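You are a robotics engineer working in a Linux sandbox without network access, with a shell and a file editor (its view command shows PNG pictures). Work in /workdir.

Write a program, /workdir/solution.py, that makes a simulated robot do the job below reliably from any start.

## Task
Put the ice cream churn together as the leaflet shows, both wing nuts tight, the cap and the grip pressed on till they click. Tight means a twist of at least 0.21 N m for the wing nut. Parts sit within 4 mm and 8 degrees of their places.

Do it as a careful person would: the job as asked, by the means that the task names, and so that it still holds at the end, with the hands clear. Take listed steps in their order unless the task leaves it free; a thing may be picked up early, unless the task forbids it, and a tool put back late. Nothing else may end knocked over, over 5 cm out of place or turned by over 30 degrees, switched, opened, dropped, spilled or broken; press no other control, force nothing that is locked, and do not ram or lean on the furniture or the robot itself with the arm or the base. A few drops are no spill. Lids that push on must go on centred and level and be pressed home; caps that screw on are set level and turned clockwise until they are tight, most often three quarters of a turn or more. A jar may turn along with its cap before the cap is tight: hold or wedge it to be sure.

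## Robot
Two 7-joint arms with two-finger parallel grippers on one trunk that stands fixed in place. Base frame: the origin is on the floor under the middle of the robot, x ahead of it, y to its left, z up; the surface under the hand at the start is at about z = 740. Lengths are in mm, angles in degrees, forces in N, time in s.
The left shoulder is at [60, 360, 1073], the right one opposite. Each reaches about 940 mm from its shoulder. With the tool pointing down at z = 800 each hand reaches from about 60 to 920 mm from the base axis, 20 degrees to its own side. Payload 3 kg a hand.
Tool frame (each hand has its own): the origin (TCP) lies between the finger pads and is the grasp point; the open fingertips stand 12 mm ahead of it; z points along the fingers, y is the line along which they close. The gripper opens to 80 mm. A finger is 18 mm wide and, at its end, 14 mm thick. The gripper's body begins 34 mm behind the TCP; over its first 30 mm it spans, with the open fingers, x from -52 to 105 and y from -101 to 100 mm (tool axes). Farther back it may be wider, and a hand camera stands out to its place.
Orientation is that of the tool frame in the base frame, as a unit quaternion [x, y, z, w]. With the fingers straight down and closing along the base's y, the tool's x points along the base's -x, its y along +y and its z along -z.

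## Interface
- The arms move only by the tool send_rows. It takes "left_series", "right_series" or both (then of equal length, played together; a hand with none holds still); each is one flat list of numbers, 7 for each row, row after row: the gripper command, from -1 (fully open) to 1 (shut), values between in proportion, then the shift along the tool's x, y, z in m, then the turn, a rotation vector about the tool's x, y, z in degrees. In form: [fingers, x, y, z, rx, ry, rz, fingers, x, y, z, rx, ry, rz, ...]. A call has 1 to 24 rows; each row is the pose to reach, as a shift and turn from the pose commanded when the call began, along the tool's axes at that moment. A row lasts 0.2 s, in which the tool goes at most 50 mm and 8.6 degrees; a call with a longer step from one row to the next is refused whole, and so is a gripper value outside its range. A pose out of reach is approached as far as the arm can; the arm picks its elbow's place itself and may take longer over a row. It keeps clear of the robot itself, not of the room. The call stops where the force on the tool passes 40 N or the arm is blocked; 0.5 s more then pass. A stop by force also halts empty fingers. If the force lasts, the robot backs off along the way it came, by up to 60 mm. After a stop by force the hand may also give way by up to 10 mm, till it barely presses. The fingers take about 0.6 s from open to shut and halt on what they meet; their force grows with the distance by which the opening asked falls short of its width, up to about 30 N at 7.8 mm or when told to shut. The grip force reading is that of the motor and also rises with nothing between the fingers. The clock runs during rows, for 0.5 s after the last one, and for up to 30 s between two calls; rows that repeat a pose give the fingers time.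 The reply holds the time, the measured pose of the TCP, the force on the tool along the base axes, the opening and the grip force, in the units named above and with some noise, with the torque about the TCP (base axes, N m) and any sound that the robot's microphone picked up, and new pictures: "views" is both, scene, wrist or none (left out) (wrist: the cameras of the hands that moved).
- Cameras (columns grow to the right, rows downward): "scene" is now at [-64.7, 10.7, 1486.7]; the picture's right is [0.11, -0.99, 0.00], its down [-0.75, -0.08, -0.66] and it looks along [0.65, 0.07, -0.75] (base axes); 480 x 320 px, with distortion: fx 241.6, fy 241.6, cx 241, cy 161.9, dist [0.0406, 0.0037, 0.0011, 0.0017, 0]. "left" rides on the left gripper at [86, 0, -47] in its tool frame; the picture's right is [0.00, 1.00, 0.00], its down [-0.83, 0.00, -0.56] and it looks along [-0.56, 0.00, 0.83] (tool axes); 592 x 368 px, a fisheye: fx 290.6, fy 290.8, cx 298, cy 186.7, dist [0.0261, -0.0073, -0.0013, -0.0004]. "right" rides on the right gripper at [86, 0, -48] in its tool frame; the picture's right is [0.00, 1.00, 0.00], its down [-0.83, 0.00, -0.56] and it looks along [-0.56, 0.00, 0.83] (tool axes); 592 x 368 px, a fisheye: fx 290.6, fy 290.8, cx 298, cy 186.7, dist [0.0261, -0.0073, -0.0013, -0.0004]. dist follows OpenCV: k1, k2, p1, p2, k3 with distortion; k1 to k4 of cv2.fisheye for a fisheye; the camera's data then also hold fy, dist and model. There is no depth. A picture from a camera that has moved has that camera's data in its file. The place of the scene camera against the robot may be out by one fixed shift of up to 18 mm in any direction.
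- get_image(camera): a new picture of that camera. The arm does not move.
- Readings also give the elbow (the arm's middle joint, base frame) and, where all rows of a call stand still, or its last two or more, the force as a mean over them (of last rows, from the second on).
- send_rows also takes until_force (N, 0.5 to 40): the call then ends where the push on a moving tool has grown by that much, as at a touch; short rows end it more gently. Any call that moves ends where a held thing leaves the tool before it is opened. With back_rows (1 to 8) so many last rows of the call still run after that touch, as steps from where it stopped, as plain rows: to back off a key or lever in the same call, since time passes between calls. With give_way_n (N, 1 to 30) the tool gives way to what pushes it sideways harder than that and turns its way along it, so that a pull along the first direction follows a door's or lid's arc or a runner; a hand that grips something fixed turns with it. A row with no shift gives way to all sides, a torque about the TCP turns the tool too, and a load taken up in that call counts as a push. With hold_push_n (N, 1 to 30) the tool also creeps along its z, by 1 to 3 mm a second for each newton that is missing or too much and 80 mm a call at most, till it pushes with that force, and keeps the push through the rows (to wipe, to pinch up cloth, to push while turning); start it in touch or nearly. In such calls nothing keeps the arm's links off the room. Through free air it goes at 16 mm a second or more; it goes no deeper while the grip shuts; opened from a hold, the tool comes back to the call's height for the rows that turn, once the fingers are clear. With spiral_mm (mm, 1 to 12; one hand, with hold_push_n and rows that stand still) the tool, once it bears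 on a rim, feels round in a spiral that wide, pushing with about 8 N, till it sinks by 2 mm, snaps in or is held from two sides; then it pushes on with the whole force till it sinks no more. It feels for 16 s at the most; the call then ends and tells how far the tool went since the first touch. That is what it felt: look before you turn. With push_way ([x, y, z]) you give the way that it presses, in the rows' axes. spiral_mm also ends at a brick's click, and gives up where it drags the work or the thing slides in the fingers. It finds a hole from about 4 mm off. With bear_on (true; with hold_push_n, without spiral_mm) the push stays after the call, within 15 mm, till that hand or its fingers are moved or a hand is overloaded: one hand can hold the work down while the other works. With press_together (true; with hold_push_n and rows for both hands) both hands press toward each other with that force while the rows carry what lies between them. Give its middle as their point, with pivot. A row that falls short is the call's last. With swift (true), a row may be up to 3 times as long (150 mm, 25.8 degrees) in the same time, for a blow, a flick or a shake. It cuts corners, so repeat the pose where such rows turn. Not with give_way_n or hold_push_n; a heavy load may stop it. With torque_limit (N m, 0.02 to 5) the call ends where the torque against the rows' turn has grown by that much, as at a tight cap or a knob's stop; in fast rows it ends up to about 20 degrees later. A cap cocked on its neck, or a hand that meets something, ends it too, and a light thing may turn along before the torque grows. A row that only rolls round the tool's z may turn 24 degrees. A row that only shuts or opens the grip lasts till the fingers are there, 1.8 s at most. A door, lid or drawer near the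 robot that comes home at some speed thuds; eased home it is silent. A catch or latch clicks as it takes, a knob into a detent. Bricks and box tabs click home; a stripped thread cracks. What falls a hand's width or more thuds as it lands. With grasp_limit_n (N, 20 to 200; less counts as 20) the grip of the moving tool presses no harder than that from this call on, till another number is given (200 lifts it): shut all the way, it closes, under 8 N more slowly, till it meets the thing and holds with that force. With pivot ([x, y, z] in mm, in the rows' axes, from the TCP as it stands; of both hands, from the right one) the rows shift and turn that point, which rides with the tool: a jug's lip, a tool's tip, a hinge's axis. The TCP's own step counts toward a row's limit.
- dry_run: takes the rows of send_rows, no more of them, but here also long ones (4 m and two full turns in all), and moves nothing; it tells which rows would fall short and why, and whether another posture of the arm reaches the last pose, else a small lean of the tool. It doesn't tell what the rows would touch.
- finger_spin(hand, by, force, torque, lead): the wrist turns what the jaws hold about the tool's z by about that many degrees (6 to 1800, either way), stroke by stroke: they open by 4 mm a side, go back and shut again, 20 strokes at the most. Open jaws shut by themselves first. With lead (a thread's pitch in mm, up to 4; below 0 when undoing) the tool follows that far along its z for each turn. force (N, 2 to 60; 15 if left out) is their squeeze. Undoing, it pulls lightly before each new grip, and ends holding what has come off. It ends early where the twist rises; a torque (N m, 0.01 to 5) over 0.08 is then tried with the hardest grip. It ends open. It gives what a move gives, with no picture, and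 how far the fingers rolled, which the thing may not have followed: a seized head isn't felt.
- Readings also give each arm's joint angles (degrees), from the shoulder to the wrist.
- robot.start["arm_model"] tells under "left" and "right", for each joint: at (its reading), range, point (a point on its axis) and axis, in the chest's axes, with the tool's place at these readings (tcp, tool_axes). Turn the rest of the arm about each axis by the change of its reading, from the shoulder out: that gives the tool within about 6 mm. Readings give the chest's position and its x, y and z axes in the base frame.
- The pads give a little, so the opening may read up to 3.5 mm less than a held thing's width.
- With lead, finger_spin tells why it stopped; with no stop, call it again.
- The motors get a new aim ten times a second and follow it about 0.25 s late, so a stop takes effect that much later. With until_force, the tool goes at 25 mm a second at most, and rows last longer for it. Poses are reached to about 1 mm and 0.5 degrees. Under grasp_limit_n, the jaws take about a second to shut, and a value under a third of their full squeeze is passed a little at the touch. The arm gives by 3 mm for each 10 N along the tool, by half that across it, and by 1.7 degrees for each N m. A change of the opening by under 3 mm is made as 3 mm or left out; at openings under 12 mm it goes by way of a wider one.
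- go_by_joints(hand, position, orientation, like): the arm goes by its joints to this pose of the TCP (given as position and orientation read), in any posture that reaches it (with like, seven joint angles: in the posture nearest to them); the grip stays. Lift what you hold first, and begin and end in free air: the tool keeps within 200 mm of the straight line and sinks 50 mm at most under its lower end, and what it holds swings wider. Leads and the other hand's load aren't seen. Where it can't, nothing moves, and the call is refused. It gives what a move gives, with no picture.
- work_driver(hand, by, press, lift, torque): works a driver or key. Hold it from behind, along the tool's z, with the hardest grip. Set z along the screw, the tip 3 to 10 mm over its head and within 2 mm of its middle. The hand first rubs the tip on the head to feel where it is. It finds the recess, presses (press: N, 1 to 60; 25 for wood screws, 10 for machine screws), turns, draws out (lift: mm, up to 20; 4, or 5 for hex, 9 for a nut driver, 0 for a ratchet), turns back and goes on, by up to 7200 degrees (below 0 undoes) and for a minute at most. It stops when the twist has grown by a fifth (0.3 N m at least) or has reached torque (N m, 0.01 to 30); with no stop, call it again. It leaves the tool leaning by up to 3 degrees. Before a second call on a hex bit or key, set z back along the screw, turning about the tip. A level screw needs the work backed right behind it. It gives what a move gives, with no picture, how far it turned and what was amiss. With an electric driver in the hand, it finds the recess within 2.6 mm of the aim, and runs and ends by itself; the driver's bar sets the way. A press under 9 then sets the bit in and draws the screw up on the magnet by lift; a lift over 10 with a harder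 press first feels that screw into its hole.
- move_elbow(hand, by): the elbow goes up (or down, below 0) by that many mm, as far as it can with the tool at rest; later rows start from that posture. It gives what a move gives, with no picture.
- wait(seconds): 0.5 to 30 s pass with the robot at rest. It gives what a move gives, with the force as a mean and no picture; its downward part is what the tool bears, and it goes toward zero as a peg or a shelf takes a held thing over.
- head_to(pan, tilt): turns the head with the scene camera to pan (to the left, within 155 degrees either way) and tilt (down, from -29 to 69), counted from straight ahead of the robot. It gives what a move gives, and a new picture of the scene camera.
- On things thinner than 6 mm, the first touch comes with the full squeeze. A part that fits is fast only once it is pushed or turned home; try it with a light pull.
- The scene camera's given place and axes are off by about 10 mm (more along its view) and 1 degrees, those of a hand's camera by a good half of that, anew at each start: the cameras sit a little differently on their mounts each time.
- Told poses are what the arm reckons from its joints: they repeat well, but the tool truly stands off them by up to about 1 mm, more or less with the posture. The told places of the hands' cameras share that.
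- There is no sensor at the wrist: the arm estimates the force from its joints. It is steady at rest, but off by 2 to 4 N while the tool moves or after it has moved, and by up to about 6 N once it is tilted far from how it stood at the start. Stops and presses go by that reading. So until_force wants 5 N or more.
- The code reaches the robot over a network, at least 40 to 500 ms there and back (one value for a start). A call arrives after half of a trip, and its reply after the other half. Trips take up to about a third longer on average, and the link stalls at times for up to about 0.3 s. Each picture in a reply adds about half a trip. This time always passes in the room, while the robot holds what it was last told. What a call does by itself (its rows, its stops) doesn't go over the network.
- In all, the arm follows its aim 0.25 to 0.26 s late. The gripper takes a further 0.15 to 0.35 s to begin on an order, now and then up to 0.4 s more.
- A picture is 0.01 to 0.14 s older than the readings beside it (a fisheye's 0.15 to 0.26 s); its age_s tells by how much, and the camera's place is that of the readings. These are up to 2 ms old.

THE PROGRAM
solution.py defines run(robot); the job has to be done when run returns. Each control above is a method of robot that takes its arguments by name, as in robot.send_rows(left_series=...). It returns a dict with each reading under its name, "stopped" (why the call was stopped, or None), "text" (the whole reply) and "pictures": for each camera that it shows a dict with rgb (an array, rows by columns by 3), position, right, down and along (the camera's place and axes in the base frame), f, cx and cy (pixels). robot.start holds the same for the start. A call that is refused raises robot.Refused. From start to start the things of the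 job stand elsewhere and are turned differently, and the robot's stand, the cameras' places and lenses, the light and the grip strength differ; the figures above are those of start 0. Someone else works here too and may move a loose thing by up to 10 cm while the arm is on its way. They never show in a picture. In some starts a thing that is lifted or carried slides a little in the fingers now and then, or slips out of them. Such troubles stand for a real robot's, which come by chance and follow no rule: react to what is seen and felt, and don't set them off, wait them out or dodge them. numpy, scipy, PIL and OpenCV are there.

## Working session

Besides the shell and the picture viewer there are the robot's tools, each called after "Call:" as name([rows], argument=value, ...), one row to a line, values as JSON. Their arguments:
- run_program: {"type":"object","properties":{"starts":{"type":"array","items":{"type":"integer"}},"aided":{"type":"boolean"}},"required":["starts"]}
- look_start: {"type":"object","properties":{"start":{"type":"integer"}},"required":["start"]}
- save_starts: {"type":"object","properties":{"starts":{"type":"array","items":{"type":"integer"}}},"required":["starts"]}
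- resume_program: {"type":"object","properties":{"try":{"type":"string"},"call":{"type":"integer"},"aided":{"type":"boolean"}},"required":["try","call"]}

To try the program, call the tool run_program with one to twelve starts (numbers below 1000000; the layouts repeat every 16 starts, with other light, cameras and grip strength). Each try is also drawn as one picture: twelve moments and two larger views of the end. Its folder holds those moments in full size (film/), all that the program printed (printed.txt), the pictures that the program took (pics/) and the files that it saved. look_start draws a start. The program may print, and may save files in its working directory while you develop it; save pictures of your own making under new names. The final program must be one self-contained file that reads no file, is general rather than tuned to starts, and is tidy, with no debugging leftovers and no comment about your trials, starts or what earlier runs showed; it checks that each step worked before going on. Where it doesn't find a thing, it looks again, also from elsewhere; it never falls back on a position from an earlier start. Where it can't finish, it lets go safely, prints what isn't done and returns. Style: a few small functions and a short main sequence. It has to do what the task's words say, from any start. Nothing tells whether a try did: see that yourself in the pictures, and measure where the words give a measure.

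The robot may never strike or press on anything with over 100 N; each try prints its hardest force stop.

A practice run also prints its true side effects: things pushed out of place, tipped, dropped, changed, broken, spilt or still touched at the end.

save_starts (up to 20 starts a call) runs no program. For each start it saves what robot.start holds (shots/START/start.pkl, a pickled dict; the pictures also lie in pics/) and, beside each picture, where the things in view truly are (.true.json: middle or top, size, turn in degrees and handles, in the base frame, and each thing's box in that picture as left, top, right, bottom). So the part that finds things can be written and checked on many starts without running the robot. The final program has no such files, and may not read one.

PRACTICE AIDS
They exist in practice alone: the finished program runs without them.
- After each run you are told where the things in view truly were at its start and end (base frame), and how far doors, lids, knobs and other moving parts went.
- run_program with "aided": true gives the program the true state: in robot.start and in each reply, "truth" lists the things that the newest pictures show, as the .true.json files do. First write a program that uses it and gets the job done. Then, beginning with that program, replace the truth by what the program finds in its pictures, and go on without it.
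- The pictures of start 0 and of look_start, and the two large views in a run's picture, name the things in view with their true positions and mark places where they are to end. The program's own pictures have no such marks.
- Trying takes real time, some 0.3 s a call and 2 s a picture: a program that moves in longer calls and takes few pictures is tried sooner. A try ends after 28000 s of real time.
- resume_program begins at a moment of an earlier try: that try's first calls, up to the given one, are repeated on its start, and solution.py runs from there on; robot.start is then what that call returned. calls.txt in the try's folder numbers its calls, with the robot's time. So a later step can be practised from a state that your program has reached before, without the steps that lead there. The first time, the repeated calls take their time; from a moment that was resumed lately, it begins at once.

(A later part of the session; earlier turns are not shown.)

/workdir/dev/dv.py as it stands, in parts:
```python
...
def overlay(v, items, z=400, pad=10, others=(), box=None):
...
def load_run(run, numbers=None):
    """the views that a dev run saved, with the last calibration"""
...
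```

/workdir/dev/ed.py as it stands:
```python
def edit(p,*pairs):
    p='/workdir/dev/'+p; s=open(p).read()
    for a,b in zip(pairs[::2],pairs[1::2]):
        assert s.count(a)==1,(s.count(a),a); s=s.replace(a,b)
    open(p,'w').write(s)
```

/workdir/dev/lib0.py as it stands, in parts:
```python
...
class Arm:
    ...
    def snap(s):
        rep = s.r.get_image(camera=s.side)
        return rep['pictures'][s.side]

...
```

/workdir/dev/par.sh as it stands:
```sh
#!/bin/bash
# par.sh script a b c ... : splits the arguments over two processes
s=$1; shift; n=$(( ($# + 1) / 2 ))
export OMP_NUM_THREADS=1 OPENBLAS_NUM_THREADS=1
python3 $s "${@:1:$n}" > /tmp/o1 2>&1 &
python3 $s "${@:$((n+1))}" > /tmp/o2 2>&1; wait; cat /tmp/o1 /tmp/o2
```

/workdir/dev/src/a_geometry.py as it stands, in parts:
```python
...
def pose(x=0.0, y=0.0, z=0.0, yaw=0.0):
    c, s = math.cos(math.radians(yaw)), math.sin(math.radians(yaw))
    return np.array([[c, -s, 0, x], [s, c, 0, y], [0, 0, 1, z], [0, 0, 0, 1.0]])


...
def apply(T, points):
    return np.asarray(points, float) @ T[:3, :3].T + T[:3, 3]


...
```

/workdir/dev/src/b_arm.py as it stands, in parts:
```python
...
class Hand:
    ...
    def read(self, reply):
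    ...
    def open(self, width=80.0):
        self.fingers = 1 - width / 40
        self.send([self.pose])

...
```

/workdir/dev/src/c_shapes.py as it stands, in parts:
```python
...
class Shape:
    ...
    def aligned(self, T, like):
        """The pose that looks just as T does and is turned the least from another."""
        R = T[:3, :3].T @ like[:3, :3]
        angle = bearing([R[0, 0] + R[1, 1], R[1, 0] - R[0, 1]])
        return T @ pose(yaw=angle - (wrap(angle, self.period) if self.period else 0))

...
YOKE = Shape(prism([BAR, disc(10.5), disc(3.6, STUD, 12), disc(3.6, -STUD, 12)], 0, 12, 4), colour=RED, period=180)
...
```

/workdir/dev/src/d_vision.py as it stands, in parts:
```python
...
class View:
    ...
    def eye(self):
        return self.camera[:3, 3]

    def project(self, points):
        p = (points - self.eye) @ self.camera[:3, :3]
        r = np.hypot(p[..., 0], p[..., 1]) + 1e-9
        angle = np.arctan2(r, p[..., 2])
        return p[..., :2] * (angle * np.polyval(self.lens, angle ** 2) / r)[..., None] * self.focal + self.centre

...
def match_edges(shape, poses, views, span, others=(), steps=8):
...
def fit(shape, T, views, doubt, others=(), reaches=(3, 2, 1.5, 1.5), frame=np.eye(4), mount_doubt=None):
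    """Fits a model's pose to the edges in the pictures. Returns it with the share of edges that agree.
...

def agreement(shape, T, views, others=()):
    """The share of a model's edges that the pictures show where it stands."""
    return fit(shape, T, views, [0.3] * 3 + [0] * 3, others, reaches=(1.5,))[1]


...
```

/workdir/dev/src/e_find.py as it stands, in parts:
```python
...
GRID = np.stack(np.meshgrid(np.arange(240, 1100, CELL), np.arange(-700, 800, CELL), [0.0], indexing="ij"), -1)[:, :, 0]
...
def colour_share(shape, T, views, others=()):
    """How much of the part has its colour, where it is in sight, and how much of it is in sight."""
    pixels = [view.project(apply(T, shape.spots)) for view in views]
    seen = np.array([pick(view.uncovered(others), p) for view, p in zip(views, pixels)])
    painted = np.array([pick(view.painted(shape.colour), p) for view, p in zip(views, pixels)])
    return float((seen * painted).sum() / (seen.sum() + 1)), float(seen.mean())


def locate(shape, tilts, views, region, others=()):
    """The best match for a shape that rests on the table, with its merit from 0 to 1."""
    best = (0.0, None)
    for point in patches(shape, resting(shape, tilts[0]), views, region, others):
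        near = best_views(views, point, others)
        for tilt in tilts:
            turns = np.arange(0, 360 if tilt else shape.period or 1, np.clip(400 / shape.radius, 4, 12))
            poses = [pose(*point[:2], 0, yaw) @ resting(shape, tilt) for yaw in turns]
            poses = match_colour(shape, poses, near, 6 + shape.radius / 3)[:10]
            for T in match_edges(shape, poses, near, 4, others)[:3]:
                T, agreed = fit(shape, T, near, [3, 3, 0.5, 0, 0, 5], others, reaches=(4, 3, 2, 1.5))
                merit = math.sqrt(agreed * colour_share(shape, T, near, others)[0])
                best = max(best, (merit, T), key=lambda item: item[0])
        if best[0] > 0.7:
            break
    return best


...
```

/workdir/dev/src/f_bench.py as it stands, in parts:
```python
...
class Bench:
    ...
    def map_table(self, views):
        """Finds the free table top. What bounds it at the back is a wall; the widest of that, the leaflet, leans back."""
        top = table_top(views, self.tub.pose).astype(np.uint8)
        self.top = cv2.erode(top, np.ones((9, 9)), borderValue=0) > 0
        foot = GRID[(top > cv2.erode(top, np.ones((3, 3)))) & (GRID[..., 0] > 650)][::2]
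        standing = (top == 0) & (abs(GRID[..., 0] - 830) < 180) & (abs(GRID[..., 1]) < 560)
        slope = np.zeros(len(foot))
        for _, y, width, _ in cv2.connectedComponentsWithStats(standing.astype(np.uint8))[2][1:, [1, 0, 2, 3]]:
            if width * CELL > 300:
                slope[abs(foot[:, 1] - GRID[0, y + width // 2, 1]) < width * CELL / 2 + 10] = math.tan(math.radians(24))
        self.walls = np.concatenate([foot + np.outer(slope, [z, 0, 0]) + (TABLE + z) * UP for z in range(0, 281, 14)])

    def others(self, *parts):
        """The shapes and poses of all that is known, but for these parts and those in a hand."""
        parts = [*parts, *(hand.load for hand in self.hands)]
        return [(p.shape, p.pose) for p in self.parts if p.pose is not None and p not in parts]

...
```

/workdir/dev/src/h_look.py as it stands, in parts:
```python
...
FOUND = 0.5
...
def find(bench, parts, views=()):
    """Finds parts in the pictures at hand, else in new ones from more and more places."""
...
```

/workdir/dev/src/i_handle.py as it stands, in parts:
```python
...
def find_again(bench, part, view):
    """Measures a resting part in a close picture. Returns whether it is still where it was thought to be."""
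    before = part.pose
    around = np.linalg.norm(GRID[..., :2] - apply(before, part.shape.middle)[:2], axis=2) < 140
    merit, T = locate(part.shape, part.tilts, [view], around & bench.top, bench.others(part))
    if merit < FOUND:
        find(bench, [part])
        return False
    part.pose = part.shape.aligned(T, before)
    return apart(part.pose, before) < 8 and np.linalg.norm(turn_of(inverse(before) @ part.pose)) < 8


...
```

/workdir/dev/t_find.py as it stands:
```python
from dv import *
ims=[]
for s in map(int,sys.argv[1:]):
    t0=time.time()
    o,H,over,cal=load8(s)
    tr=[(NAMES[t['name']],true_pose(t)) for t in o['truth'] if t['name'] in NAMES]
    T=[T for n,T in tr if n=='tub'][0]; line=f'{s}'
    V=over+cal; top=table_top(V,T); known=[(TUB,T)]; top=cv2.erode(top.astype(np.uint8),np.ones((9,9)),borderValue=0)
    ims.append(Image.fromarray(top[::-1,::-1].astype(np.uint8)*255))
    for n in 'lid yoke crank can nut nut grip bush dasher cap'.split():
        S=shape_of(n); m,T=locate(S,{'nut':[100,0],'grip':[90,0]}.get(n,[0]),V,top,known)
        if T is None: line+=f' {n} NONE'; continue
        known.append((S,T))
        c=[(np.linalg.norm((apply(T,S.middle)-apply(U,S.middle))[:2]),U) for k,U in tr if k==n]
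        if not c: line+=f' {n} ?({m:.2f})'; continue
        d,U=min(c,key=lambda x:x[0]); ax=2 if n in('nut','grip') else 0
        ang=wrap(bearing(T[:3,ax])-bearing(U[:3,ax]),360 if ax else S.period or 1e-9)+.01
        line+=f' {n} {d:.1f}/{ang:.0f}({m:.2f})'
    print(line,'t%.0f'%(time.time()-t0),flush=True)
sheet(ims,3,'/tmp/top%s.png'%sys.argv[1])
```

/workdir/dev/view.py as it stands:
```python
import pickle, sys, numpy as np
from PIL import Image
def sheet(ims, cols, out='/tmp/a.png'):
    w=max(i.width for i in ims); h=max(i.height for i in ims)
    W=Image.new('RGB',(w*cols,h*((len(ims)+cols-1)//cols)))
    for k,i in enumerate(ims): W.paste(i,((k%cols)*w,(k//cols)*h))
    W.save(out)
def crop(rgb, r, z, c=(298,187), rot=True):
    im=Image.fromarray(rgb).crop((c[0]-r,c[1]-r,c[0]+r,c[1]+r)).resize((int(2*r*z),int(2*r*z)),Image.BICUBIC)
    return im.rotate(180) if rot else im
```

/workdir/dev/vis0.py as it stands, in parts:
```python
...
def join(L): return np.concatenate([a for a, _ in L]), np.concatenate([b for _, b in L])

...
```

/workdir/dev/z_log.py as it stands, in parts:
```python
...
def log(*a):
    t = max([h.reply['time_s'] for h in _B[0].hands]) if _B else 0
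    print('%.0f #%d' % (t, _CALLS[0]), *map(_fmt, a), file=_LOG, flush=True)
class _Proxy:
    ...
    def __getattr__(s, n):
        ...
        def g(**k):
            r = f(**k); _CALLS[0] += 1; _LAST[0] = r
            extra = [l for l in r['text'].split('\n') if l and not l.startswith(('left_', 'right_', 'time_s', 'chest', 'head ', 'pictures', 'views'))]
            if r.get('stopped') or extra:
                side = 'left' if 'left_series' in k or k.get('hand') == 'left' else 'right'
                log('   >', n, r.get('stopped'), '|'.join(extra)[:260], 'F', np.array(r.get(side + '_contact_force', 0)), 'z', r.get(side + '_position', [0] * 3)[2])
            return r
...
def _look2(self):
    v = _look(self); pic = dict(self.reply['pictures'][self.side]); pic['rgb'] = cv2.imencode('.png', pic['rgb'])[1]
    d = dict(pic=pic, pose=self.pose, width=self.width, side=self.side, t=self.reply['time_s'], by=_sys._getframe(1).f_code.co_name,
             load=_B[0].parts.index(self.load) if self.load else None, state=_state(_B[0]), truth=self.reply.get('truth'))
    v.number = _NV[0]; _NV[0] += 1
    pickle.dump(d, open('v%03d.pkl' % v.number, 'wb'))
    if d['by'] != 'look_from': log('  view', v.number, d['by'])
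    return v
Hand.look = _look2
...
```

Call:
run_program(starts=[7])

```text
start 7: the program ran to its end; ended at 279 s after 111 calls; force stops 0; side effects: none; picture: runs/012_start7/film.png
truly, at the start (base frame, mm): churn tub middle [560.0, 122.0, 822.0], turned -177.0 degrees; cream can middle [700.0, 349.0, 792.0], turned 118.0 degrees; churn dasher middle [705.0, 480.0, 824.0], turned 21.0 degrees; can lid middle [355.0, 263.0, 752.0], turned -59.0 degrees; churn yoke middle [612.0, -139.0, 746.0], turned 173.0 degrees; bearing bush middle [444.0, 504.0, 750.0], turned -44.0 degrees; churn crank middle [369.0, 109.0, 759.0], turned -45.0 degrees; wing nut middle [771.0, -240.0, 746.0], turned 78.0 degrees; wing nut middle [657.0, -246.0, 746.0], turned -44.0 degrees; shaft cap middle [760.0, -72.0, 748.0], turned -19.0 degrees; crank grip middle [531.0, -19.0, 752.0], turned 3.0 degrees; rock salt packet middle [950.0, -320.0, 825.0], turned -99.0 degrees; leaflet middle [914.0, 69.0, 873.0], turned -94.0 degrees
truly, at the end (base frame, mm): churn tub middle [560.0, 122.0, 822.0], turned -177.0 degrees; cream can middle [561.0, 121.0, 806.0], turned 124.0 degrees; churn dasher middle [560.0, 121.0, 842.0], turned -87.0 degrees; can lid middle [561.0, 122.0, 865.0], turned -83.0 degrees; churn yoke middle [612.0, -138.0, 746.0], turned 169.0 degrees; bearing bush middle [444.0, 504.0, 750.0], turned -44.0 degrees; churn crank middle [369.0, 109.0, 759.0], turned -45.0 degrees; wing nut middle [771.0, -240.0, 746.0], turned 78.0 degrees; wing nut middle [657.0, -246.0, 746.0], turned -44.0 degrees; shaft cap middle [760.0, -72.0, 748.0], turned -19.0 degrees; crank grip middle [531.0, -19.0, 752.0], turned 3.0 degrees; leaflet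 middle [914.0, 69.0, 873.0], turned -94.0 degrees; rock salt packet middle [950.0, -320.0, 825.0], turned -99.0 degrees
the left hand did not arrive (stopped in row 6 (left hand): the held thing left the tool; the commanded pose is now the measured one)
```

```bash
cd /workdir; cat runs/012_start7/log.txt | cut -c1-220
```

```text
0 #1    > send_rows None right joints allow a turn about the tool's z of: [210.0, -230.0] F [ 0.2 -0.2 -0.9] z 1100.30
4 #2    > send_rows None left joints allow a turn about the tool's z of: [240.0, -90.0] F [-0.2  1.7  0.8] z 1100.40
6 #3    > send_rows None left joints allow a turn about the tool's z of: [240.0, -90.0] F [-0.2  1.3  0.6] z 1100.30
7 #4    > send_rows None left joints allow a turn about the tool's z of: [210.0, -110.0] F [0.  0.7 1.8] z 1099.40
10 #5    > send_rows None left joints allow a turn about the tool's z of: [210.0, -110.0] F [0.  0.6 1.9] z 1099.40
11 #6    > send_rows None left joints allow a turn about the tool's z of: [210.0, -120.0] F [0.1 1.3 0.5] z 984.90
14 #7    > send_rows None left joints allow a turn about the tool's z of: [210.0, -120.0] F [0.2 1.3 0.3] z 984.90
15 #8    > send_rows None left joints allow a turn about the tool's z of: [150.0, -180.0] F [ 0.5  0.4 -0.3] z 999.30
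19 #9    > send_rows None left joints allow a turn about the tool's z of: [150.0, -180.0] F [ 0.4  0.3 -0.3] z 999.30
20 #10    > send_rows None left joints allow a turn about the tool's z of: [280.0, -50.0] F [ 0.1 -0.6  1.1] z 1001.10
25 #11    > send_rows None left joints allow a turn about the tool's z of: [280.0, -50.0] F [ 0.2 -0.6  1.1] z 1000.90
26 #12    > send_rows None left joints allow a turn about the tool's z of: [280.0, -50.0] F [ 0.1 -0.7  1.1] z 1000.90
28 #13    > send_rows None left joints allow a turn about the tool's z of: [230.0, -120.0] F [-1.7  2.7  2.1] z 999.30
31 #14    > send_rows None left joints allow a turn about the tool's z of: [230.0, -120.0] F [-1.6  2.7  2.1] z 999.40
32 #15    > send_rows None left joints allow a turn about the tool's z of: [230.0, -210.0] F [ 0.4 -0.1 -0.1] z 1101.30
41 #16    > send_rows None right joints allow a turn about the tool's z of: [90.0, -240.0] F [ 0.3  0.6 -1.2] z 1099.30
45 #17    > send_rows None right joints allow a turn about the tool's z of: [90.0, -240.0] F [ 0.4  0.6 -1.1] z 1099.40
46 #18    > send_rows None right joints allow a turn about the tool's z of: [110.0, -210.0] F [0.8 0.4 0.1] z 1101.20
49 #19    > send_rows None right joints allow a turn about the tool's z of: [110.0, -210.0] F [0.8 0.3 0.3] z 1101.10
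50 #20    > send_rows None right joints allow a turn about the tool's z of: [120.0, -230.0] F [-0.3 -1.2 -0.5] z 982.20
55 #21    > send_rows None right joints allow a turn about the tool's z of: [120.0, -230.0] F [-0.3 -1.2 -0.5] z 982.10
56 #22    > send_rows None right joints allow a turn about the tool's z of: [50.0, -300.0] F [ 0.3 -0.2 -1.5] z 1000.20
59 #23    > send_rows None right joints allow a turn about the tool's z of: [50.0, -300.0] F [ 0.4 -0.1 -1.5] z 1000.30
60 #24    > send_rows None right joints allow a turn about the tool's z of: [190.0, -160.0] F [ 0.2 -0.7 -1.4] z 1000.40
66 #25    > send_rows None right joints allow a turn about the tool's z of: [190.0, -160.0] F [ 0.2 -0.8 -1.5] z 1000.40
66 #26    > send_rows None right joints allow a turn about the tool's z of: [120.0, -240.0] F [-0.6  1.  -0.9] z 1009.90
70 #27    > send_rows None right joints allow a turn about the tool's z of: [120.0, -240.0] F [-0.7  1.  -0.9] z 1009.80
71 #28    > send_rows None right joints allow a turn about the tool's z of: [120.0, -220.0] F [-1.2 -0.1 -0.9] z 999.10
74 #29    > send_rows None right joints allow a turn about the tool's z of: [120.0, -220.0] F [-1.2 -0.3 -1. ] z 999.50
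75 #29 find -> None
75 #29 CHECKPOINT survey real 68
75 #29 tub <560.3 121.0 740.0 y-176.7 l0.0>
75 #29 lid <353.1 265.6 737.6 y1.1 l0.0>
75 #29 yoke <611.6 -140.7 738.1 y172.6 l0.0>
75 #29 crank <348.8 128.5 738.3 y-45.7 l0.0>
75 #29 can <702.0 349.9 739.6 y2.1 l0.0>
75 #29 wing nut <663.6 -239.2 747.0 y-44.5 l100.0>
75 #29 wing nut <760.7 -238.3 746.9 y77.0 l100.0>
75 #29 grip <550.7 -19.5 751.3 y-87.7 l90.0>
75 #29 bush <444.3 505.7 739.9 y-0.6 l0.0>
75 #29 dasher <707.7 480.7 740.7 y20.9 l0.0>
75 #29 cap <759.2 -73.2 739.5 y0.6 l0.0>
75 #29 plan can -> Tr(left yp[-42.   0.] w3 goal<560.3 121.0 754.0 y3.3 l0.0>)
75 #30    > send_rows None right joints allow a turn about the tool's z of: [140.0, -190.0] F [-1.1 -0.1 -0.6] z 1068.10
89 #31    > send_rows None right joints allow a turn about the tool's z of: [210.0, -230.0] F [ 0.  -0.4 -1.2] z 1098.80
92 #32    > send_rows None left joints allow a turn about the tool's z of: [190.0, -190.0] F [-1.3  1.2  0. ] z 940.20
97 #33    > send_rows None left joints allow a turn about the tool's z of: [190.0, -190.0] F [-1.3  1.3  0.1] z 940.20
99 #33   view 14 approach
99 #33 find_again can -> True <699.1 348.6 739.0 y2.1 l0.0>
99 #34    > send_rows None left joints allow a turn about the tool's z of: [190.0, -190.0] F [-0.4  1.1  2.9] z 883.40
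102 #35    > send_rows None left joints allow a turn about the tool's z of: [190.0, -190.0] F [-0.3  1.1  2.9] z 883.70
103 #35   view 15 approach
103 #35 agreement -> 0.63
103 #36    > send_rows None left joints allow a turn about the tool's z of: [190.0, -190.0] F [0.3 0.7 2.1] z 839.80
106 #37    > send_rows None left joints allow a turn about the tool's z of: [190.0, -190.0] F [0.2 0.8 1.9] z 839.90
107 #37   view 16 approach
107 #37 agreement -> 0.66
107 #37 approach can -> True <699.5 349.0 739.9 y2.1 l0.0>
107 #38    > send_rows None left joints allow a turn about the tool's z of: [190.0, -190.0] F [-0.2  0.3  1.8] z 839.90
108 #39    > send_rows None left joints allow a turn about the tool's z of: [190.0, -190.0] F [ 0.4  0.6 -2.6] z 854.20
110 #40    > send_rows None left joints allow a turn about the tool's z of: [190.0, -190.0] F [ 0.4  0.5 -2.6] z 854.20
111 #40   view 17 take
111 #40 measure_load left -> 0.81 [0.75, -37.39, 99.65, -0.07, 0.05, -45.0]
111 #40 take can -> True w 4.30
111 #41    > send_rows None left joints allow a turn about the tool's z of: [190.0, -140.0] F [ 0.2  0.3 -2.2] z 1025.30
115 #42    > send_rows None left joints allow a turn about the tool's z of: [190.0, -140.0] F [ 0.1  0.1 -2. ] z 1025.50
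116 #42   view 18 sight
116 #42 measure_load left -> 0.74 [1.1, -37.17, 100.18, -0.06, -0.05, -45.0]
116 #43    > send_rows None left joints allow a turn about the tool's z of: [220.0, -140.0] F [-0.1  0.8 -0.2] z 943.00
120 #44    > send_rows None left joints allow a turn about the tool's z of: [220.0, -140.0] F [-0.1  0.8 -0.2] z 943.30
121 #44   view 19 sight
121 #45    > send_rows None left joints allow a turn about the tool's z of: [230.0, -180.0] F [0.4 0.  1. ] z 870.20
125 #46    > send_rows None left joints allow a turn about the tool's z of: [230.0, -180.0] F [0.4 0.  0.9] z 870.30
126 #46   view 20 sight
126 #46 sight left tub -> 0.61 <559.6 122.4 740.5 y-177.0 l0.0>
126 #47    > send_rows None left joints allow a turn about the tool's z of: [230.0, -180.0] F [-0.3  0.9  3.5] z 854.80
131 #47 descend left -> 1.82 [-0.3  0.9  3.5]
131 #48    > send_rows None left joints allow a turn about the tool's z of: [230.0, -180.0] F [-0.1  0.5  0.8] z 854.90
133 #49    > send_rows None left joints allow a turn about the tool's z of: [220.0, -140.0] F [ 0.5  0.9 -0.6] z 953.30
134 #50    > send_rows None left joints allow a turn about the tool's z of: [220.0, -140.0] F [ 0.3  1.2 -0.7] z 953.20
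135 #50   view 21 run
135 #50 CHECKPOINT can real 124
135 #50 plan dasher -> Tr(left yp[-87.   0.] w8 goal<559.7 121.9 758.8 y-87.0 l0.0>)
135 #51    > send_rows None left joints allow a turn about the tool's z of: [230.0, -120.0] F [ 0.1 -0.1  0.3] z 994.10
139 #52    > send_rows None left joints allow a turn about the tool's z of: [230.0, -120.0] F [0.  0.1 0.3] z 994.30
140 #52   view 22 approach
140 #52 find_again dasher -> True <704.6 480.3 740.0 y20.8 l0.0>
140 #53    > send_rows None left joints allow a turn about the tool's z of: [250.0, -140.0] F [-0.3  0.9  2.2] z 937.90
144 #54    > send_rows None left joints allow a turn about the tool's z of: [250.0, -140.0] F [-0.3  0.9  2.4] z 938.00
145 #54   view 23 approach
145 #54 agreement -> 0.65
145 #55    > send_rows None left joints allow a turn about the tool's z of: [250.0, -140.0] F [0.6 1.  1.7] z 893.40
148 #56    > send_rows None left joints allow a turn about the tool's z of: [250.0, -140.0] F [0.7 1.1 1.4] z 893.30
149 #56   view 24 approach
149 #56 agreement -> 0.75
149 #56 approach dasher -> True <704.7 480.0 740.4 y20.8 l0.0>
149 #57    > send_rows None left joints allow a turn about the tool's z of: [250.0, -140.0] F [0.  0.6 2.3] z 893.70
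150 #58    > send_rows None left joints allow a turn about the tool's z of: [250.0, -140.0] F [ 0.3  0.1 -2.3] z 908.30
152 #59    > send_rows None left joints allow a turn about the tool's z of: [250.0, -140.0] F [ 0.2  0.3 -2.2] z 908.10
153 #59   view 25 take
153 #59 measure_load left -> 0.73 [-0.25, 0.89, 153.3, -0.14, 0.08, 0.08]
153 #59 take dasher -> True w 7.60
153 #60    > send_rows None left joints allow a turn about the tool's z of: [170.0, -160.0] F [ 1.5  1.9 -0.6] z 1095.70
159 #61    > send_rows None left joints allow a turn about the tool's z of: [140.0, -180.0] F [-0.2  0.3 -0.5] z 1072.00
161 #62    > send_rows None left joints allow a turn about the tool's z of: [140.0, -180.0] F [-0.3  0.5 -0.4] z 1072.20
162 #62   view 26 sight
162 #62 measure_load left -> 0.70 [-0.12, 0.55, 153.37, -0.05, 0.3, -0.02]
162 #63    > send_rows None left joints allow a turn about the tool's z of: [140.0, -180.0] F [0.1 0.5 1. ] z 1042.70
165 #64    > send_rows None left joints allow a turn about the tool's z of: [140.0, -180.0] F [0.3 0.5 1.1] z 1043.00
166 #64   view 27 sight
166 #65    > send_rows None left joints allow a turn about the tool's z of: [140.0, -180.0] F [-0.8  0.9  0. ] z 1016.90
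168 #66    > send_rows None left joints allow a turn about the tool's z of: [140.0, -180.0] F [-0.9  1.  -0.1] z 1017.20
169 #66   view 28 sight
169 #66 sight left can -> 0.61 <560.2 122.3 755.0 y3.1 l0.2>
169 #67    > send_rows None left joints allow a turn about the tool's z of: [150.0, -180.0] F [0.2 1.5 0. ] z 1007.30
172 #67 descend left -> -0.08 [0.2 1.5 0. ]
172 #68    > send_rows None left joints allow a turn about the tool's z of: [150.0, -180.0] F [0.3 1.  0.1] z 936.50
177 #69    > send_rows None left joints allow a turn about the tool's z of: [180.0, -190.0] F [0.7 1.4 2.1] z 916.90
180 #69 descend left -> 0.53 [0.7 1.4 2.1]
180 #70    > send_rows None left joints allow a turn about the tool's z of: [180.0, -190.0] F [-0.5 -0.5  4.5] z 912.00
182 #70 descend left -> 1.13 [-0.5 -0.5  4.5]
182 #71    > send_rows None left joints allow a turn about the tool's z of: [180.0, -190.0] F [-0.1 -0.4  1.7] z 910.40
183 #72    > send_rows None left joints allow a turn about the tool's z of: [150.0, -180.0] F [ 0.5  1.  -0.2] z 970.90
184 #73    > send_rows None left joints allow a turn about the tool's z of: [150.0, -180.0] F [0.1 0.9 0.5] z 970.70
185 #73   view 29 run
185 #73 CHECKPOINT dasher real 174
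185 #73 plan lid -> Tr(right yp[63.  0.] w26 goal<560.1 121.6 863.6 y-27.0 l0.0>)
185 #74    > send_rows None left joints allow a turn about the tool's z of: [230.0, -210.0] F [ 1.5 -1.4  0.4] z 1100.10
191 #75    > send_rows None right joints allow a turn about the tool's z of: [150.0, -210.0] F [-0.7 -0.2 -0.7] z 958.20
196 #76    > send_rows None right joints allow a turn about the tool's z of: [170.0, -210.0] F [-0.5 -0.9  0.7] z 868.00
201 #77    > send_rows None right joints allow a turn about the tool's z of: [170.0, -210.0] F [-0.4 -0.7  0. ] z 867.70
202 #77   view 30 approach
202 #77 find_again lid -> True <355.1 262.4 739.9 y1.1 l0.0>
202 #78    > send_rows None right joints allow a turn about the tool's z of: [170.0, -210.0] F [-1.1 -0.5 -0.3] z 814.50
205 #79    > send_rows None right joints allow a turn about the tool's z of: [170.0, -210.0] F [-1.1 -0.5 -0.4] z 814.70
206 #79   view 31 approach
206 #79 agreement -> 0.71
206 #80    > send_rows None right joints allow a turn about the tool's z of: [170.0, -210.0] F [-0.1  0.   0.4] z 769.40
209 #81    > send_rows None right joints allow a turn about the tool's z of: [170.0, -210.0] F [ 0.  -0.1  0.5] z 769.30
210 #81   view 32 approach
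210 #81 agreement -> 0.70
210 #81 approach lid -> True <355.3 262.6 740.3 y1.1 l0.0>
210 #82    > send_rows None right joints allow a turn about the tool's z of: [170.0, -210.0] F [-0.2  0.5  0.2] z 769.20
211 #83    > send_rows None right joints allow a turn about the tool's z of: [170.0, -210.0] F [-1.6 -0.3 -1.6] z 784.00
213 #84    > send_rows None right joints allow a turn about the tool's z of: [170.0, -210.0] F [-1.5 -0.2 -1.5] z 784.00
214 #84   view 33 take
214 #84 measure_load right -> 0.75 [0.02, 0.13, 29.06, -0.13, 0.47, 90.0]
214 #84 take lid -> True w 24.50
214 #85    > send_rows None right joints allow a turn about the tool's z of: [140.0, -210.0] F [ 0.1 -0.3 -1.5] z 1012.40
218 #86    > send_rows None right joints allow a turn about the tool's z of: [140.0, -210.0] F [ 0.  -0.2 -1.6] z 1012.10
219 #86   view 34 sight
219 #86 measure_load right -> 0.73 [-0.39, -0.22, 29.23, -0.34, 0.08, 90.0]
219 #87    > send_rows None right joints allow a turn about the tool's z of: [140.0, -210.0] F [-0.5  0.1 -1.3] z 981.10
222 #88    > send_rows None right joints allow a turn about the tool's z of: [140.0, -210.0] F [-0.5  0.2 -1.3] z 981.40
223 #88   view 35 sight
223 #89    > send_rows None right joints allow a turn about the tool's z of: [140.0, -210.0] F [-1.1 -0.3 -0.8] z 956.90
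225 #90    > send_rows None right joints allow a turn about the tool's z of: [140.0, -210.0] F [-1.2  0.2 -1. ] z 957.30
226 #90   view 36 sight
226 #90 sight right dasher -> 0.54 <561.1 121.3 755.2 y-86.9 l0.3>
226 #91    > send_rows None right joints allow a turn about the tool's z of: [140.0, -220.0] F [-0.6 -0.4  0.1] z 938.20
231 #91 descend right -> -0.21 [-0.6 -0.4  0.1]
231 #92    > send_rows None right joints allow a turn about the tool's z of: [160.0, -220.0] F [-0.8 -1.1  1.7] z 892.40
235 #92 descend right -> 0.99 [-0.8 -1.1  1.7]
235 #93    > send_rows stopped in row 6 (right hand): the force on the tool changed by as much as was asked; the commanded pose now lies on the row's line, as far along as the tool got right joints allow a turn about the
237 #93 descend right -> 4.99 [ 0.1 -0.7 -0.5]
237 #94    > send_rows None right joints allow a turn about the tool's z of: [160.0, -220.0] F [-0.1 -0.7 -0.6] z 892.40
238 #95    > send_rows None right joints allow a turn about the tool's z of: [140.0, -210.0] F [ 0.3  0.4 -1.6] z 982.60
239 #96    > send_rows None right joints allow a turn about the tool's z of: [140.0, -210.0] F [ 0.2  0.  -0.8] z 982.40
240 #96   view 37 run
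240 #96 CHECKPOINT lid real 235
240 #96 plan yoke -> Tr(left yp[3. 0.] w44 goal<559.6 122.4 879.5 y-177.0 l0.0>)
240 #97    > send_rows None right joints allow a turn about the tool's z of: [150.0, -180.0] F [-0.3  0.3 -0.9] z 1060.50
247 #98    > send_rows None right joints allow a turn about the tool's z of: [210.0, -230.0] F [ 0.7  0.3 -1.6] z 1100.00
249 #99    > send_rows None left joints allow a turn about the tool's z of: [260.0, -100.0] F [-0.3  1.6  0.8] z 956.50
255 #100    > send_rows None left joints allow a turn about the tool's z of: [270.0, -90.0] F [-0.2  0.5  1.4] z 854.90
258 #101    > send_rows None left joints allow a turn about the tool's z of: [270.0, -90.0] F [0.1 0.7 0.8] z 854.70
259 #101   view 38 approach
259 #101 find_again yoke -> False <620.1 -139.6 739.7 y173.2 l0.0>
259 #101 approach yoke -> False <620.1 -139.6 739.7 y173.2 l0.0>
259 #101 take yoke -> False w 56.90
259 #101 plan yoke -> Tr(left yp[ 3. -0.] w44 goal<559.6 122.4 879.5 y-177.0 l0.0>)
259 #102    > send_rows None left joints allow a turn about the tool's z of: [260.0, -90.0] F [-0.9  0.6 -0.2] z 856.50
262 #103    > send_rows None left joints allow a turn about the tool's z of: [260.0, -90.0] F [-0.8  0.5 -0.2] z 856.50
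263 #103   view 39 approach
263 #103 find_again yoke -> True <619.0 -139.4 739.8 y171.5 l0.0>
263 #104    > send_rows None left joints allow a turn about the tool's z of: [260.0, -100.0] F [-0.4 -0.1  2.4] z 801.20
267 #105    > send_rows None left joints allow a turn about the tool's z of: [260.0, -100.0] F [-0.3 -0.1  2.3] z 801.40
268 #105   view 40 approach
268 #105 agreement -> 0.33
268 #106    > send_rows None left joints allow a turn about the tool's z of: [260.0, -90.0] F [0.4 0.6 1.8] z 755.60
270 #107    > send_rows None left joints allow a turn about the tool's z of: [260.0, -90.0] F [0.5 0.6 1.7] z 755.70
272 #107   view 41 approach
272 #107 agreement -> 0.35
272 #107 approach yoke -> True <618.3 -139.3 738.7 y171.7 l0.0>
272 #108    > send_rows None left joints allow a turn about the tool's z of: [260.0, -90.0] F [0.1 1.1 1.7] z 755.50
274 #109    > send_rows None left joints allow a turn about the tool's z of: [260.0, -90.0] F [ 0.3  0.8 -2.5] z 769.90
275 #110    > send_rows None left joints allow a turn about the tool's z of: [260.0, -90.0] F [ 0.3  0.7 -2.5] z 770.30
276 #110   view 42 take
276 #110 measure_load left -> 0.39 [0.54, 0.18, 17.02, 0.55, 0.27, 179.14]
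276 #110 take yoke -> True w 43.90
276 #111    > send_rows stopped in row 6 (left hand): the held thing left the tool; the commanded pose is now the measured one left joints allow a turn about the tool's z of: [260.0, -90.0]|heard: thud|stopped in row 6 (
279 #111 sight FAILED the left hand did not arrive (stopped in row 6 (left hand): the held thing left the tool; the commanded pose is now the measured one)
```

```bash
cd /workdir/dev; python3 - <<'EOF'
from ed import edit
edit('z_log.py',"'chest', 'head ', 'pictures', 'views'))]","'chest', 'head ', 'pictures', 'views', 'left joints allow', 'right joints allow', 'stopped in'))]",
"log('   >', n, r.get('stopped'), '|'.join(extra)[:260]","log('   >', n, (r.get('stopped') or '').split(';')[0][8:110], '|'.join(extra)[:300]",
"if d['by'] != 'look_from': log('  view', v.number, d['by'])\n","",
"print('%.0f #%d' % (t, _CALLS[0])","print('%.0f #%d v%d' % (t, _CALLS[0], _NV[0] - 1)")
s=open('z_log.py').read().replace("open('v%03d.pkl' % v.number, 'wb'))\n        return v","open('v%03d.pkl' % v.number, 'wb'))\n    return v"); open('z_log.py','w').write(s)
EOF
cat > sv.py <<'EOF'
"""sv.py run size cols part:view ... | view ... : pictures with the model as believed just after them"""
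from dv import *
run=[os.path.basename(p) for p in glob.glob('/workdir/runs/%s*'%sys.argv[1])][0]; z=int(sys.argv[2]); cols=int(sys.argv[3]); ims=[]
items=[a.split(':') for a in sys.argv[4:]]; nums={int(a[-1]) for a in items}
V,H,b=load_run(run,nums|{n+1 for n in nums}); names='tub lid yoke crank can nut0 nut1 grip bush dasher cap'.split()
for a in items:
    k=int(a[-1]); v=V[k]
    if len(a)==1: ims.append(Image.fromarray(v.rgb).rotate(180).resize((z,z*368//592),Image.BICUBIC)); continue
    idx=[names.index(n) for n in a[0].split(',') if n in names]; nxt=V.get(k+1,v)
    P=[nxt.poses[i] if nxt.d['load']!=i and v.d['load']!=i else v.poses[i] for i in idx]
    oth=[(p.shape,T) for j,(p,T) in enumerate(zip(b.parts,v.poses)) if j not in idx and T is not None and j!=v.d['load']]
    box=None
    if a[0].endswith('@'):
        c=v.project(apply(v.tool,[[0,0,18]]))[0].astype(int); box=np.r_[c-85,c+85].clip(0)
    ims.append(overlay(v,[(b.parts[i].shape,T) for i,T in zip(idx,P)],z,others=oth,box=box))
sheet(ims,cols)
EOF
python3 sv.py 012 500 3 yoke:38 yoke:40 yoke:41 yoke:42 lid,dasher:36 37
```

```text
(no output)
```

View /tmp/a.png

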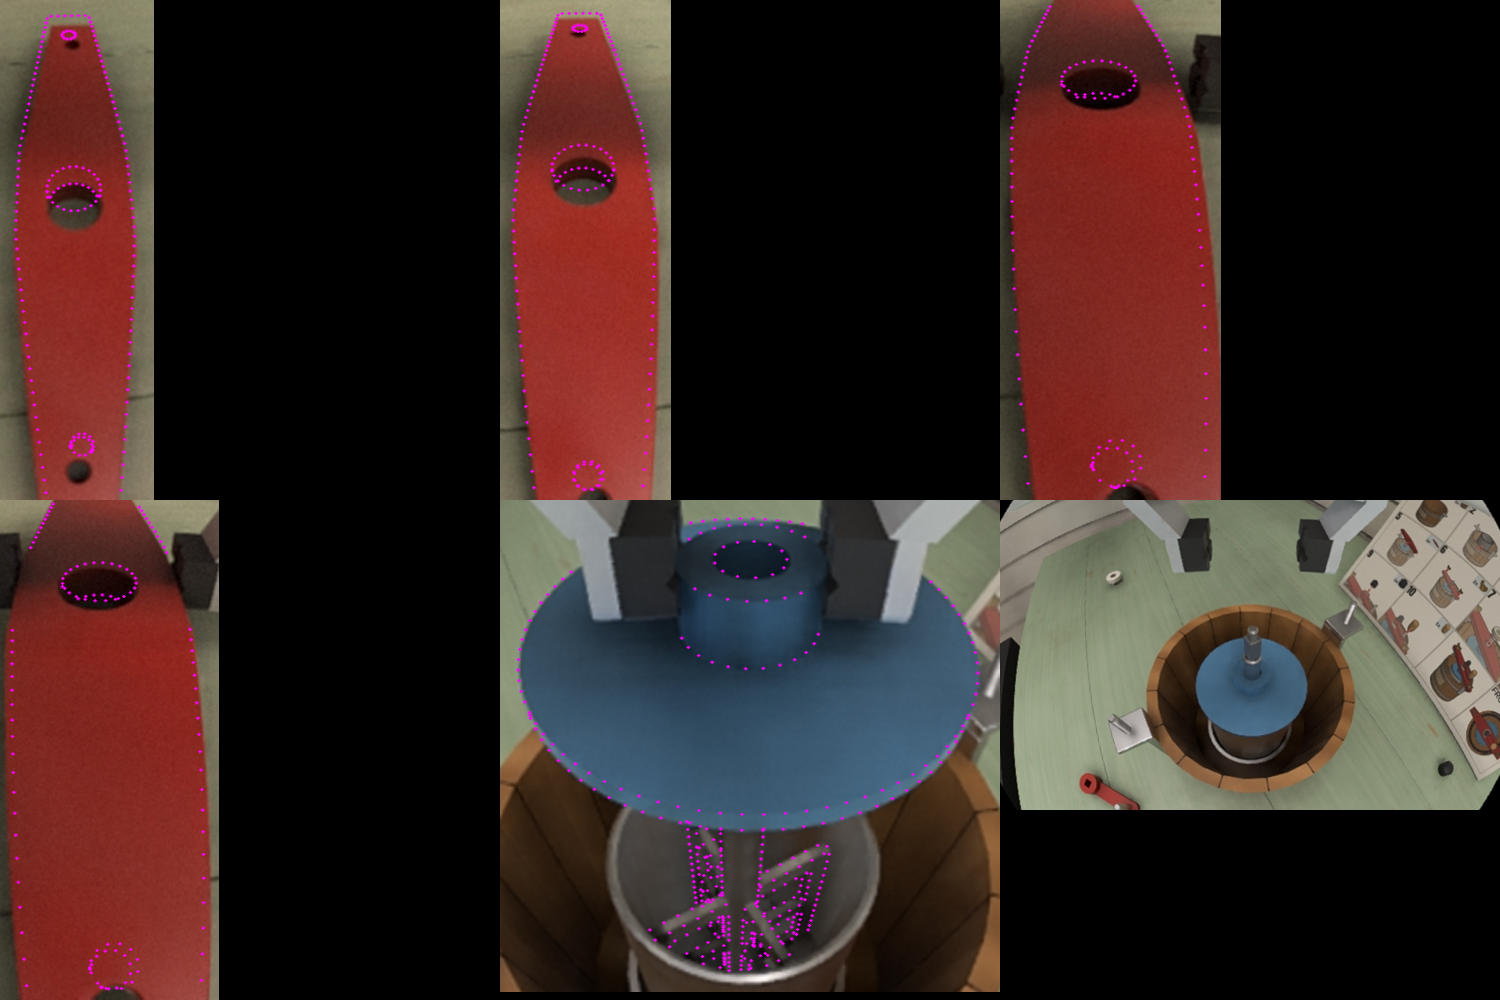

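```bash
cd /workdir/dev; python3 - <<'EOF'
from ed import edit
edit('src/d_vision.py','''def agreement(shape''','''def snap(shape, T, views, doubt, others=(), frame=np.eye(4)):
    """The better of two fits: to the nearest edges, and to the strong ones farther off."""
    fits = [fit(shape, T, views, doubt, others, reaches, frame) for reaches in ((3, 2, 1.5, 1.5), (14, 10, 7, 4, 3, 2, 1.5))]
    T_fit, agreed = fits[fits[1][1] > fits[0][1] + 0.02]
    return shape.aligned(T_fit, T), agreed


def agreement(shape''')
edit('src/e_find.py','''                T, agreed = fit(shape, T, near, [3, 3, 0.5, 0, 0, 5], others, reaches=(4, 3, 2, 1.5))
                merit = math.sqrt(agreed * colour_share(shape, T, near, others)[0])
                best = max(best, (merit, T), key=lambda item: item[0])
''','''                best = max(best, rest_fit(shape, T, near, others), key=lambda item: item[0])
''','''def locate(''','''def rest_fit(shape, T, views, others):
    """Fits a part that rests on the table. Returns a merit from 0 to 1 with its pose."""
    T, agreed = snap(shape, T, views, [4, 4, 0.3, 0, 0, 5], others)
    return math.sqrt(agreed * colour_share(shape, T, views, others)[0]), T


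def locate(''')
EOF
cat > t_x.py <<'EOF'
from dv import *
V,H,b=load_run('012_start7',range(36,43))
for k in (38,39):
    v=V[k]; oth=[(p.shape,T) for j,(p,T) in enumerate(zip(b.parts,v.poses)) if j!=2]
    t0=time.time(); m,T=rest_fit(YOKE,v.poses[2],[v],oth); print(m,T[:3,3],time.time()-t0)
    m,T=locate(YOKE,(0,),[v],np.linalg.norm(GRID[..., :2]-T[:2,3],axis=2)<140,oth); print(m,T[:3,3],time.time()-t0)
EOF
python3 t_x.py;  ./par.sh t_find.py 0 4 8 10 3 5 | sed 's/lid.*crank/crank/'
```

```text
0.8915606060983111 [ 612.52 -138.65  738.75] 0.10042142868041992
0.920535903319258 [ 611.62 -138.5   739.88] 0.5206155776977539
0.9373896545447805 [ 611.93 -138.38  739.45] 0.06080508232116699
0.9498059525500557 [ 611.93 -138.38  739.58] 0.4639761447906494
0 crank 0.6/2(0.81) can 2.4/0(0.78) nut 2.0/-1(0.85) nut 1.4/1(0.66) grip 1.3/1(0.81) bush 2.2/0(0.77) dasher 4.1/1(0.75) cap 2.3/0(0.69) t15
4 crank 1.3/1(0.71) can 3.4/0(0.64) nut 4.0/13(0.54) nut 9.8/70(0.48) grip 0.6/3(0.76) bush 0.5/0(0.80) dasher 1.3/0(0.66) cap 1.5/0(0.68) t46
8 crank 0.2/0(0.81) can 0.3/0(0.70) nut 1.6/-2(0.82) nut 0.9/-3(0.68) grip 0.9/0(0.82) bush 0.4/0(0.80) dasher 1012.0/14(0.69) cap 0.2/0(0.82) t25
10 crank 0.2/-0(0.70) can 1.3/0(0.67) nut 0.8/-0(0.73) nut 0.9/-1(0.70) grip 4.3/12(0.66) bush 1.1/0(0.83) dasher 2.3/-1(0.73) cap 0.7/0(0.70) t16
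3 crank 0.4/0(0.83) can 1.7/0(0.79) nut 2.9/-3(0.80) nut 1.4/1(0.83) grip 0.8/-0(0.85) bush 0.7/0(0.89) dasher 1.1/1(0.82) cap 0.7/0(0.72) t18
5 crank 2.4/0(0.75) can 2.6/0(0.75) nut 1.2/-1(0.85) nut 1.6/-1(0.86) grip 2.6/0(0.86) bush 1.7/0(0.92) dasher 5.4/0(0.76) cap 1.8/0(0.79) t14
```

```bash
cd /workdir/dev; python3 - <<'EOF'
from ed import edit
edit('src/e_find.py','''            for T in match_edges(shape, poses, near, 4, others)[:3]:
                best = max(best, rest_fit(shape, T, near, others), key=lambda item: item[0])
''','''            fits = [fit(shape, T, near, [3, 3, 0.3, 0, 0, 5], others, (4, 3, 2)) for T in match_edges(shape, poses, near, 4, others)[:3]]
            T, agreed = max(fits, key=lambda item: item[1])
            if agreed > 0.15:
                best = max(best, rest_fit(shape, T, near, others), key=lambda item: item[0])
''','''    return math.sqrt(agreed * colour_share(shape, T, views, others)[0]), T''','''    share, shown = colour_share(shape, T, views, others)
    return math.sqrt(agreed * share * min(1, shown / 0.5)), T''')
edit('src/f_bench.py','''        self.top = cv2.erode(top, np.ones((9, 9)), borderValue=0) > 0
''','''        reach = np.min([np.linalg.norm(GRID[..., :2] - hand.chain.shoulder[:2], axis=2) for hand in self.hands], axis=0)
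        self.top = (cv2.erode(top, np.ones((9, 9)), borderValue=0) > 0) & (reach < 950)
''')
edit('t_find.py',"borderValue=0)\n","borderValue=0)*(np.hypot(GRID[...,0]-60,abs(GRID[...,1])-360)<950)\n")
edit('src/i_handle.py','''    merit, T = locate(part.shape, part.tilts, [view], around & bench.top, bench.others(part))
    if merit < FOUND:
        find(bench, [part])
''','''    merit, T = rest_fit(part.shape, before, [view], bench.others(part))
    if merit < 0.75:
        anew = locate(part.shape, part.tilts, [view], around & bench.top, bench.others(part))
        merit, T = max((merit, T), anew, key=lambda item: item[0])
    if merit < FOUND:
        find(bench, [part], [view])
''')
EOF
./par.sh t_find.py 0 4 8 10 3 5 | sed 's/lid.*crank/crank/'
```

```text
0 crank 1.0/0(0.79) can 2.5/0(0.77) nut 2.1/-1(0.85) nut 2.8/0(0.67) grip 1.4/0(0.81) bush 2.2/0(0.77) dasher 4.0/1(0.74) cap 2.3/0(0.70) t13
4 crank 1.6/1(0.71) can 2.6/0(0.64) nut 10.9/-95(0.52) nut 1.2/-1(0.65) grip 0.6/2(0.75) bush 0.1/0(0.80) dasher 1.4/0(0.66) cap 1.5/0(0.70) t32
8 crank 0.2/0(0.80) can 0.4/0(0.71) nut 1.4/-3(0.71) nut 1.9/-2(0.81) grip 1.3/0(0.82) bush 0.4/0(0.80) dasher 3.3/-0(0.59) cap 0.4/0(0.82) t16
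10 crank 0.4/-0(0.70) can 1.4/0(0.66) nut 0.9/0(0.73) nut 1.0/-0(0.69) grip 4.2/12(0.66) bush 1.1/0(0.83) dasher 2.8/-1(0.73) cap 0.6/0(0.71) t13
3 crank 0.4/0(0.82) can 1.9/0(0.79) nut 2.8/-2(0.79) nut 1.4/0(0.83) grip 0.6/-0(0.87) bush 0.7/0(0.89) dasher 1.4/1(0.81) cap 0.6/0(0.73) t12
5 crank 3.3/0(0.77) can 3.3/0(0.77) nut 1.4/-2(0.83) nut 1.6/-1(0.87) grip 2.7/0(0.86) bush 2.0/0(0.91) dasher 6.1/0(0.77) cap 2.1/0(0.80) t11
```

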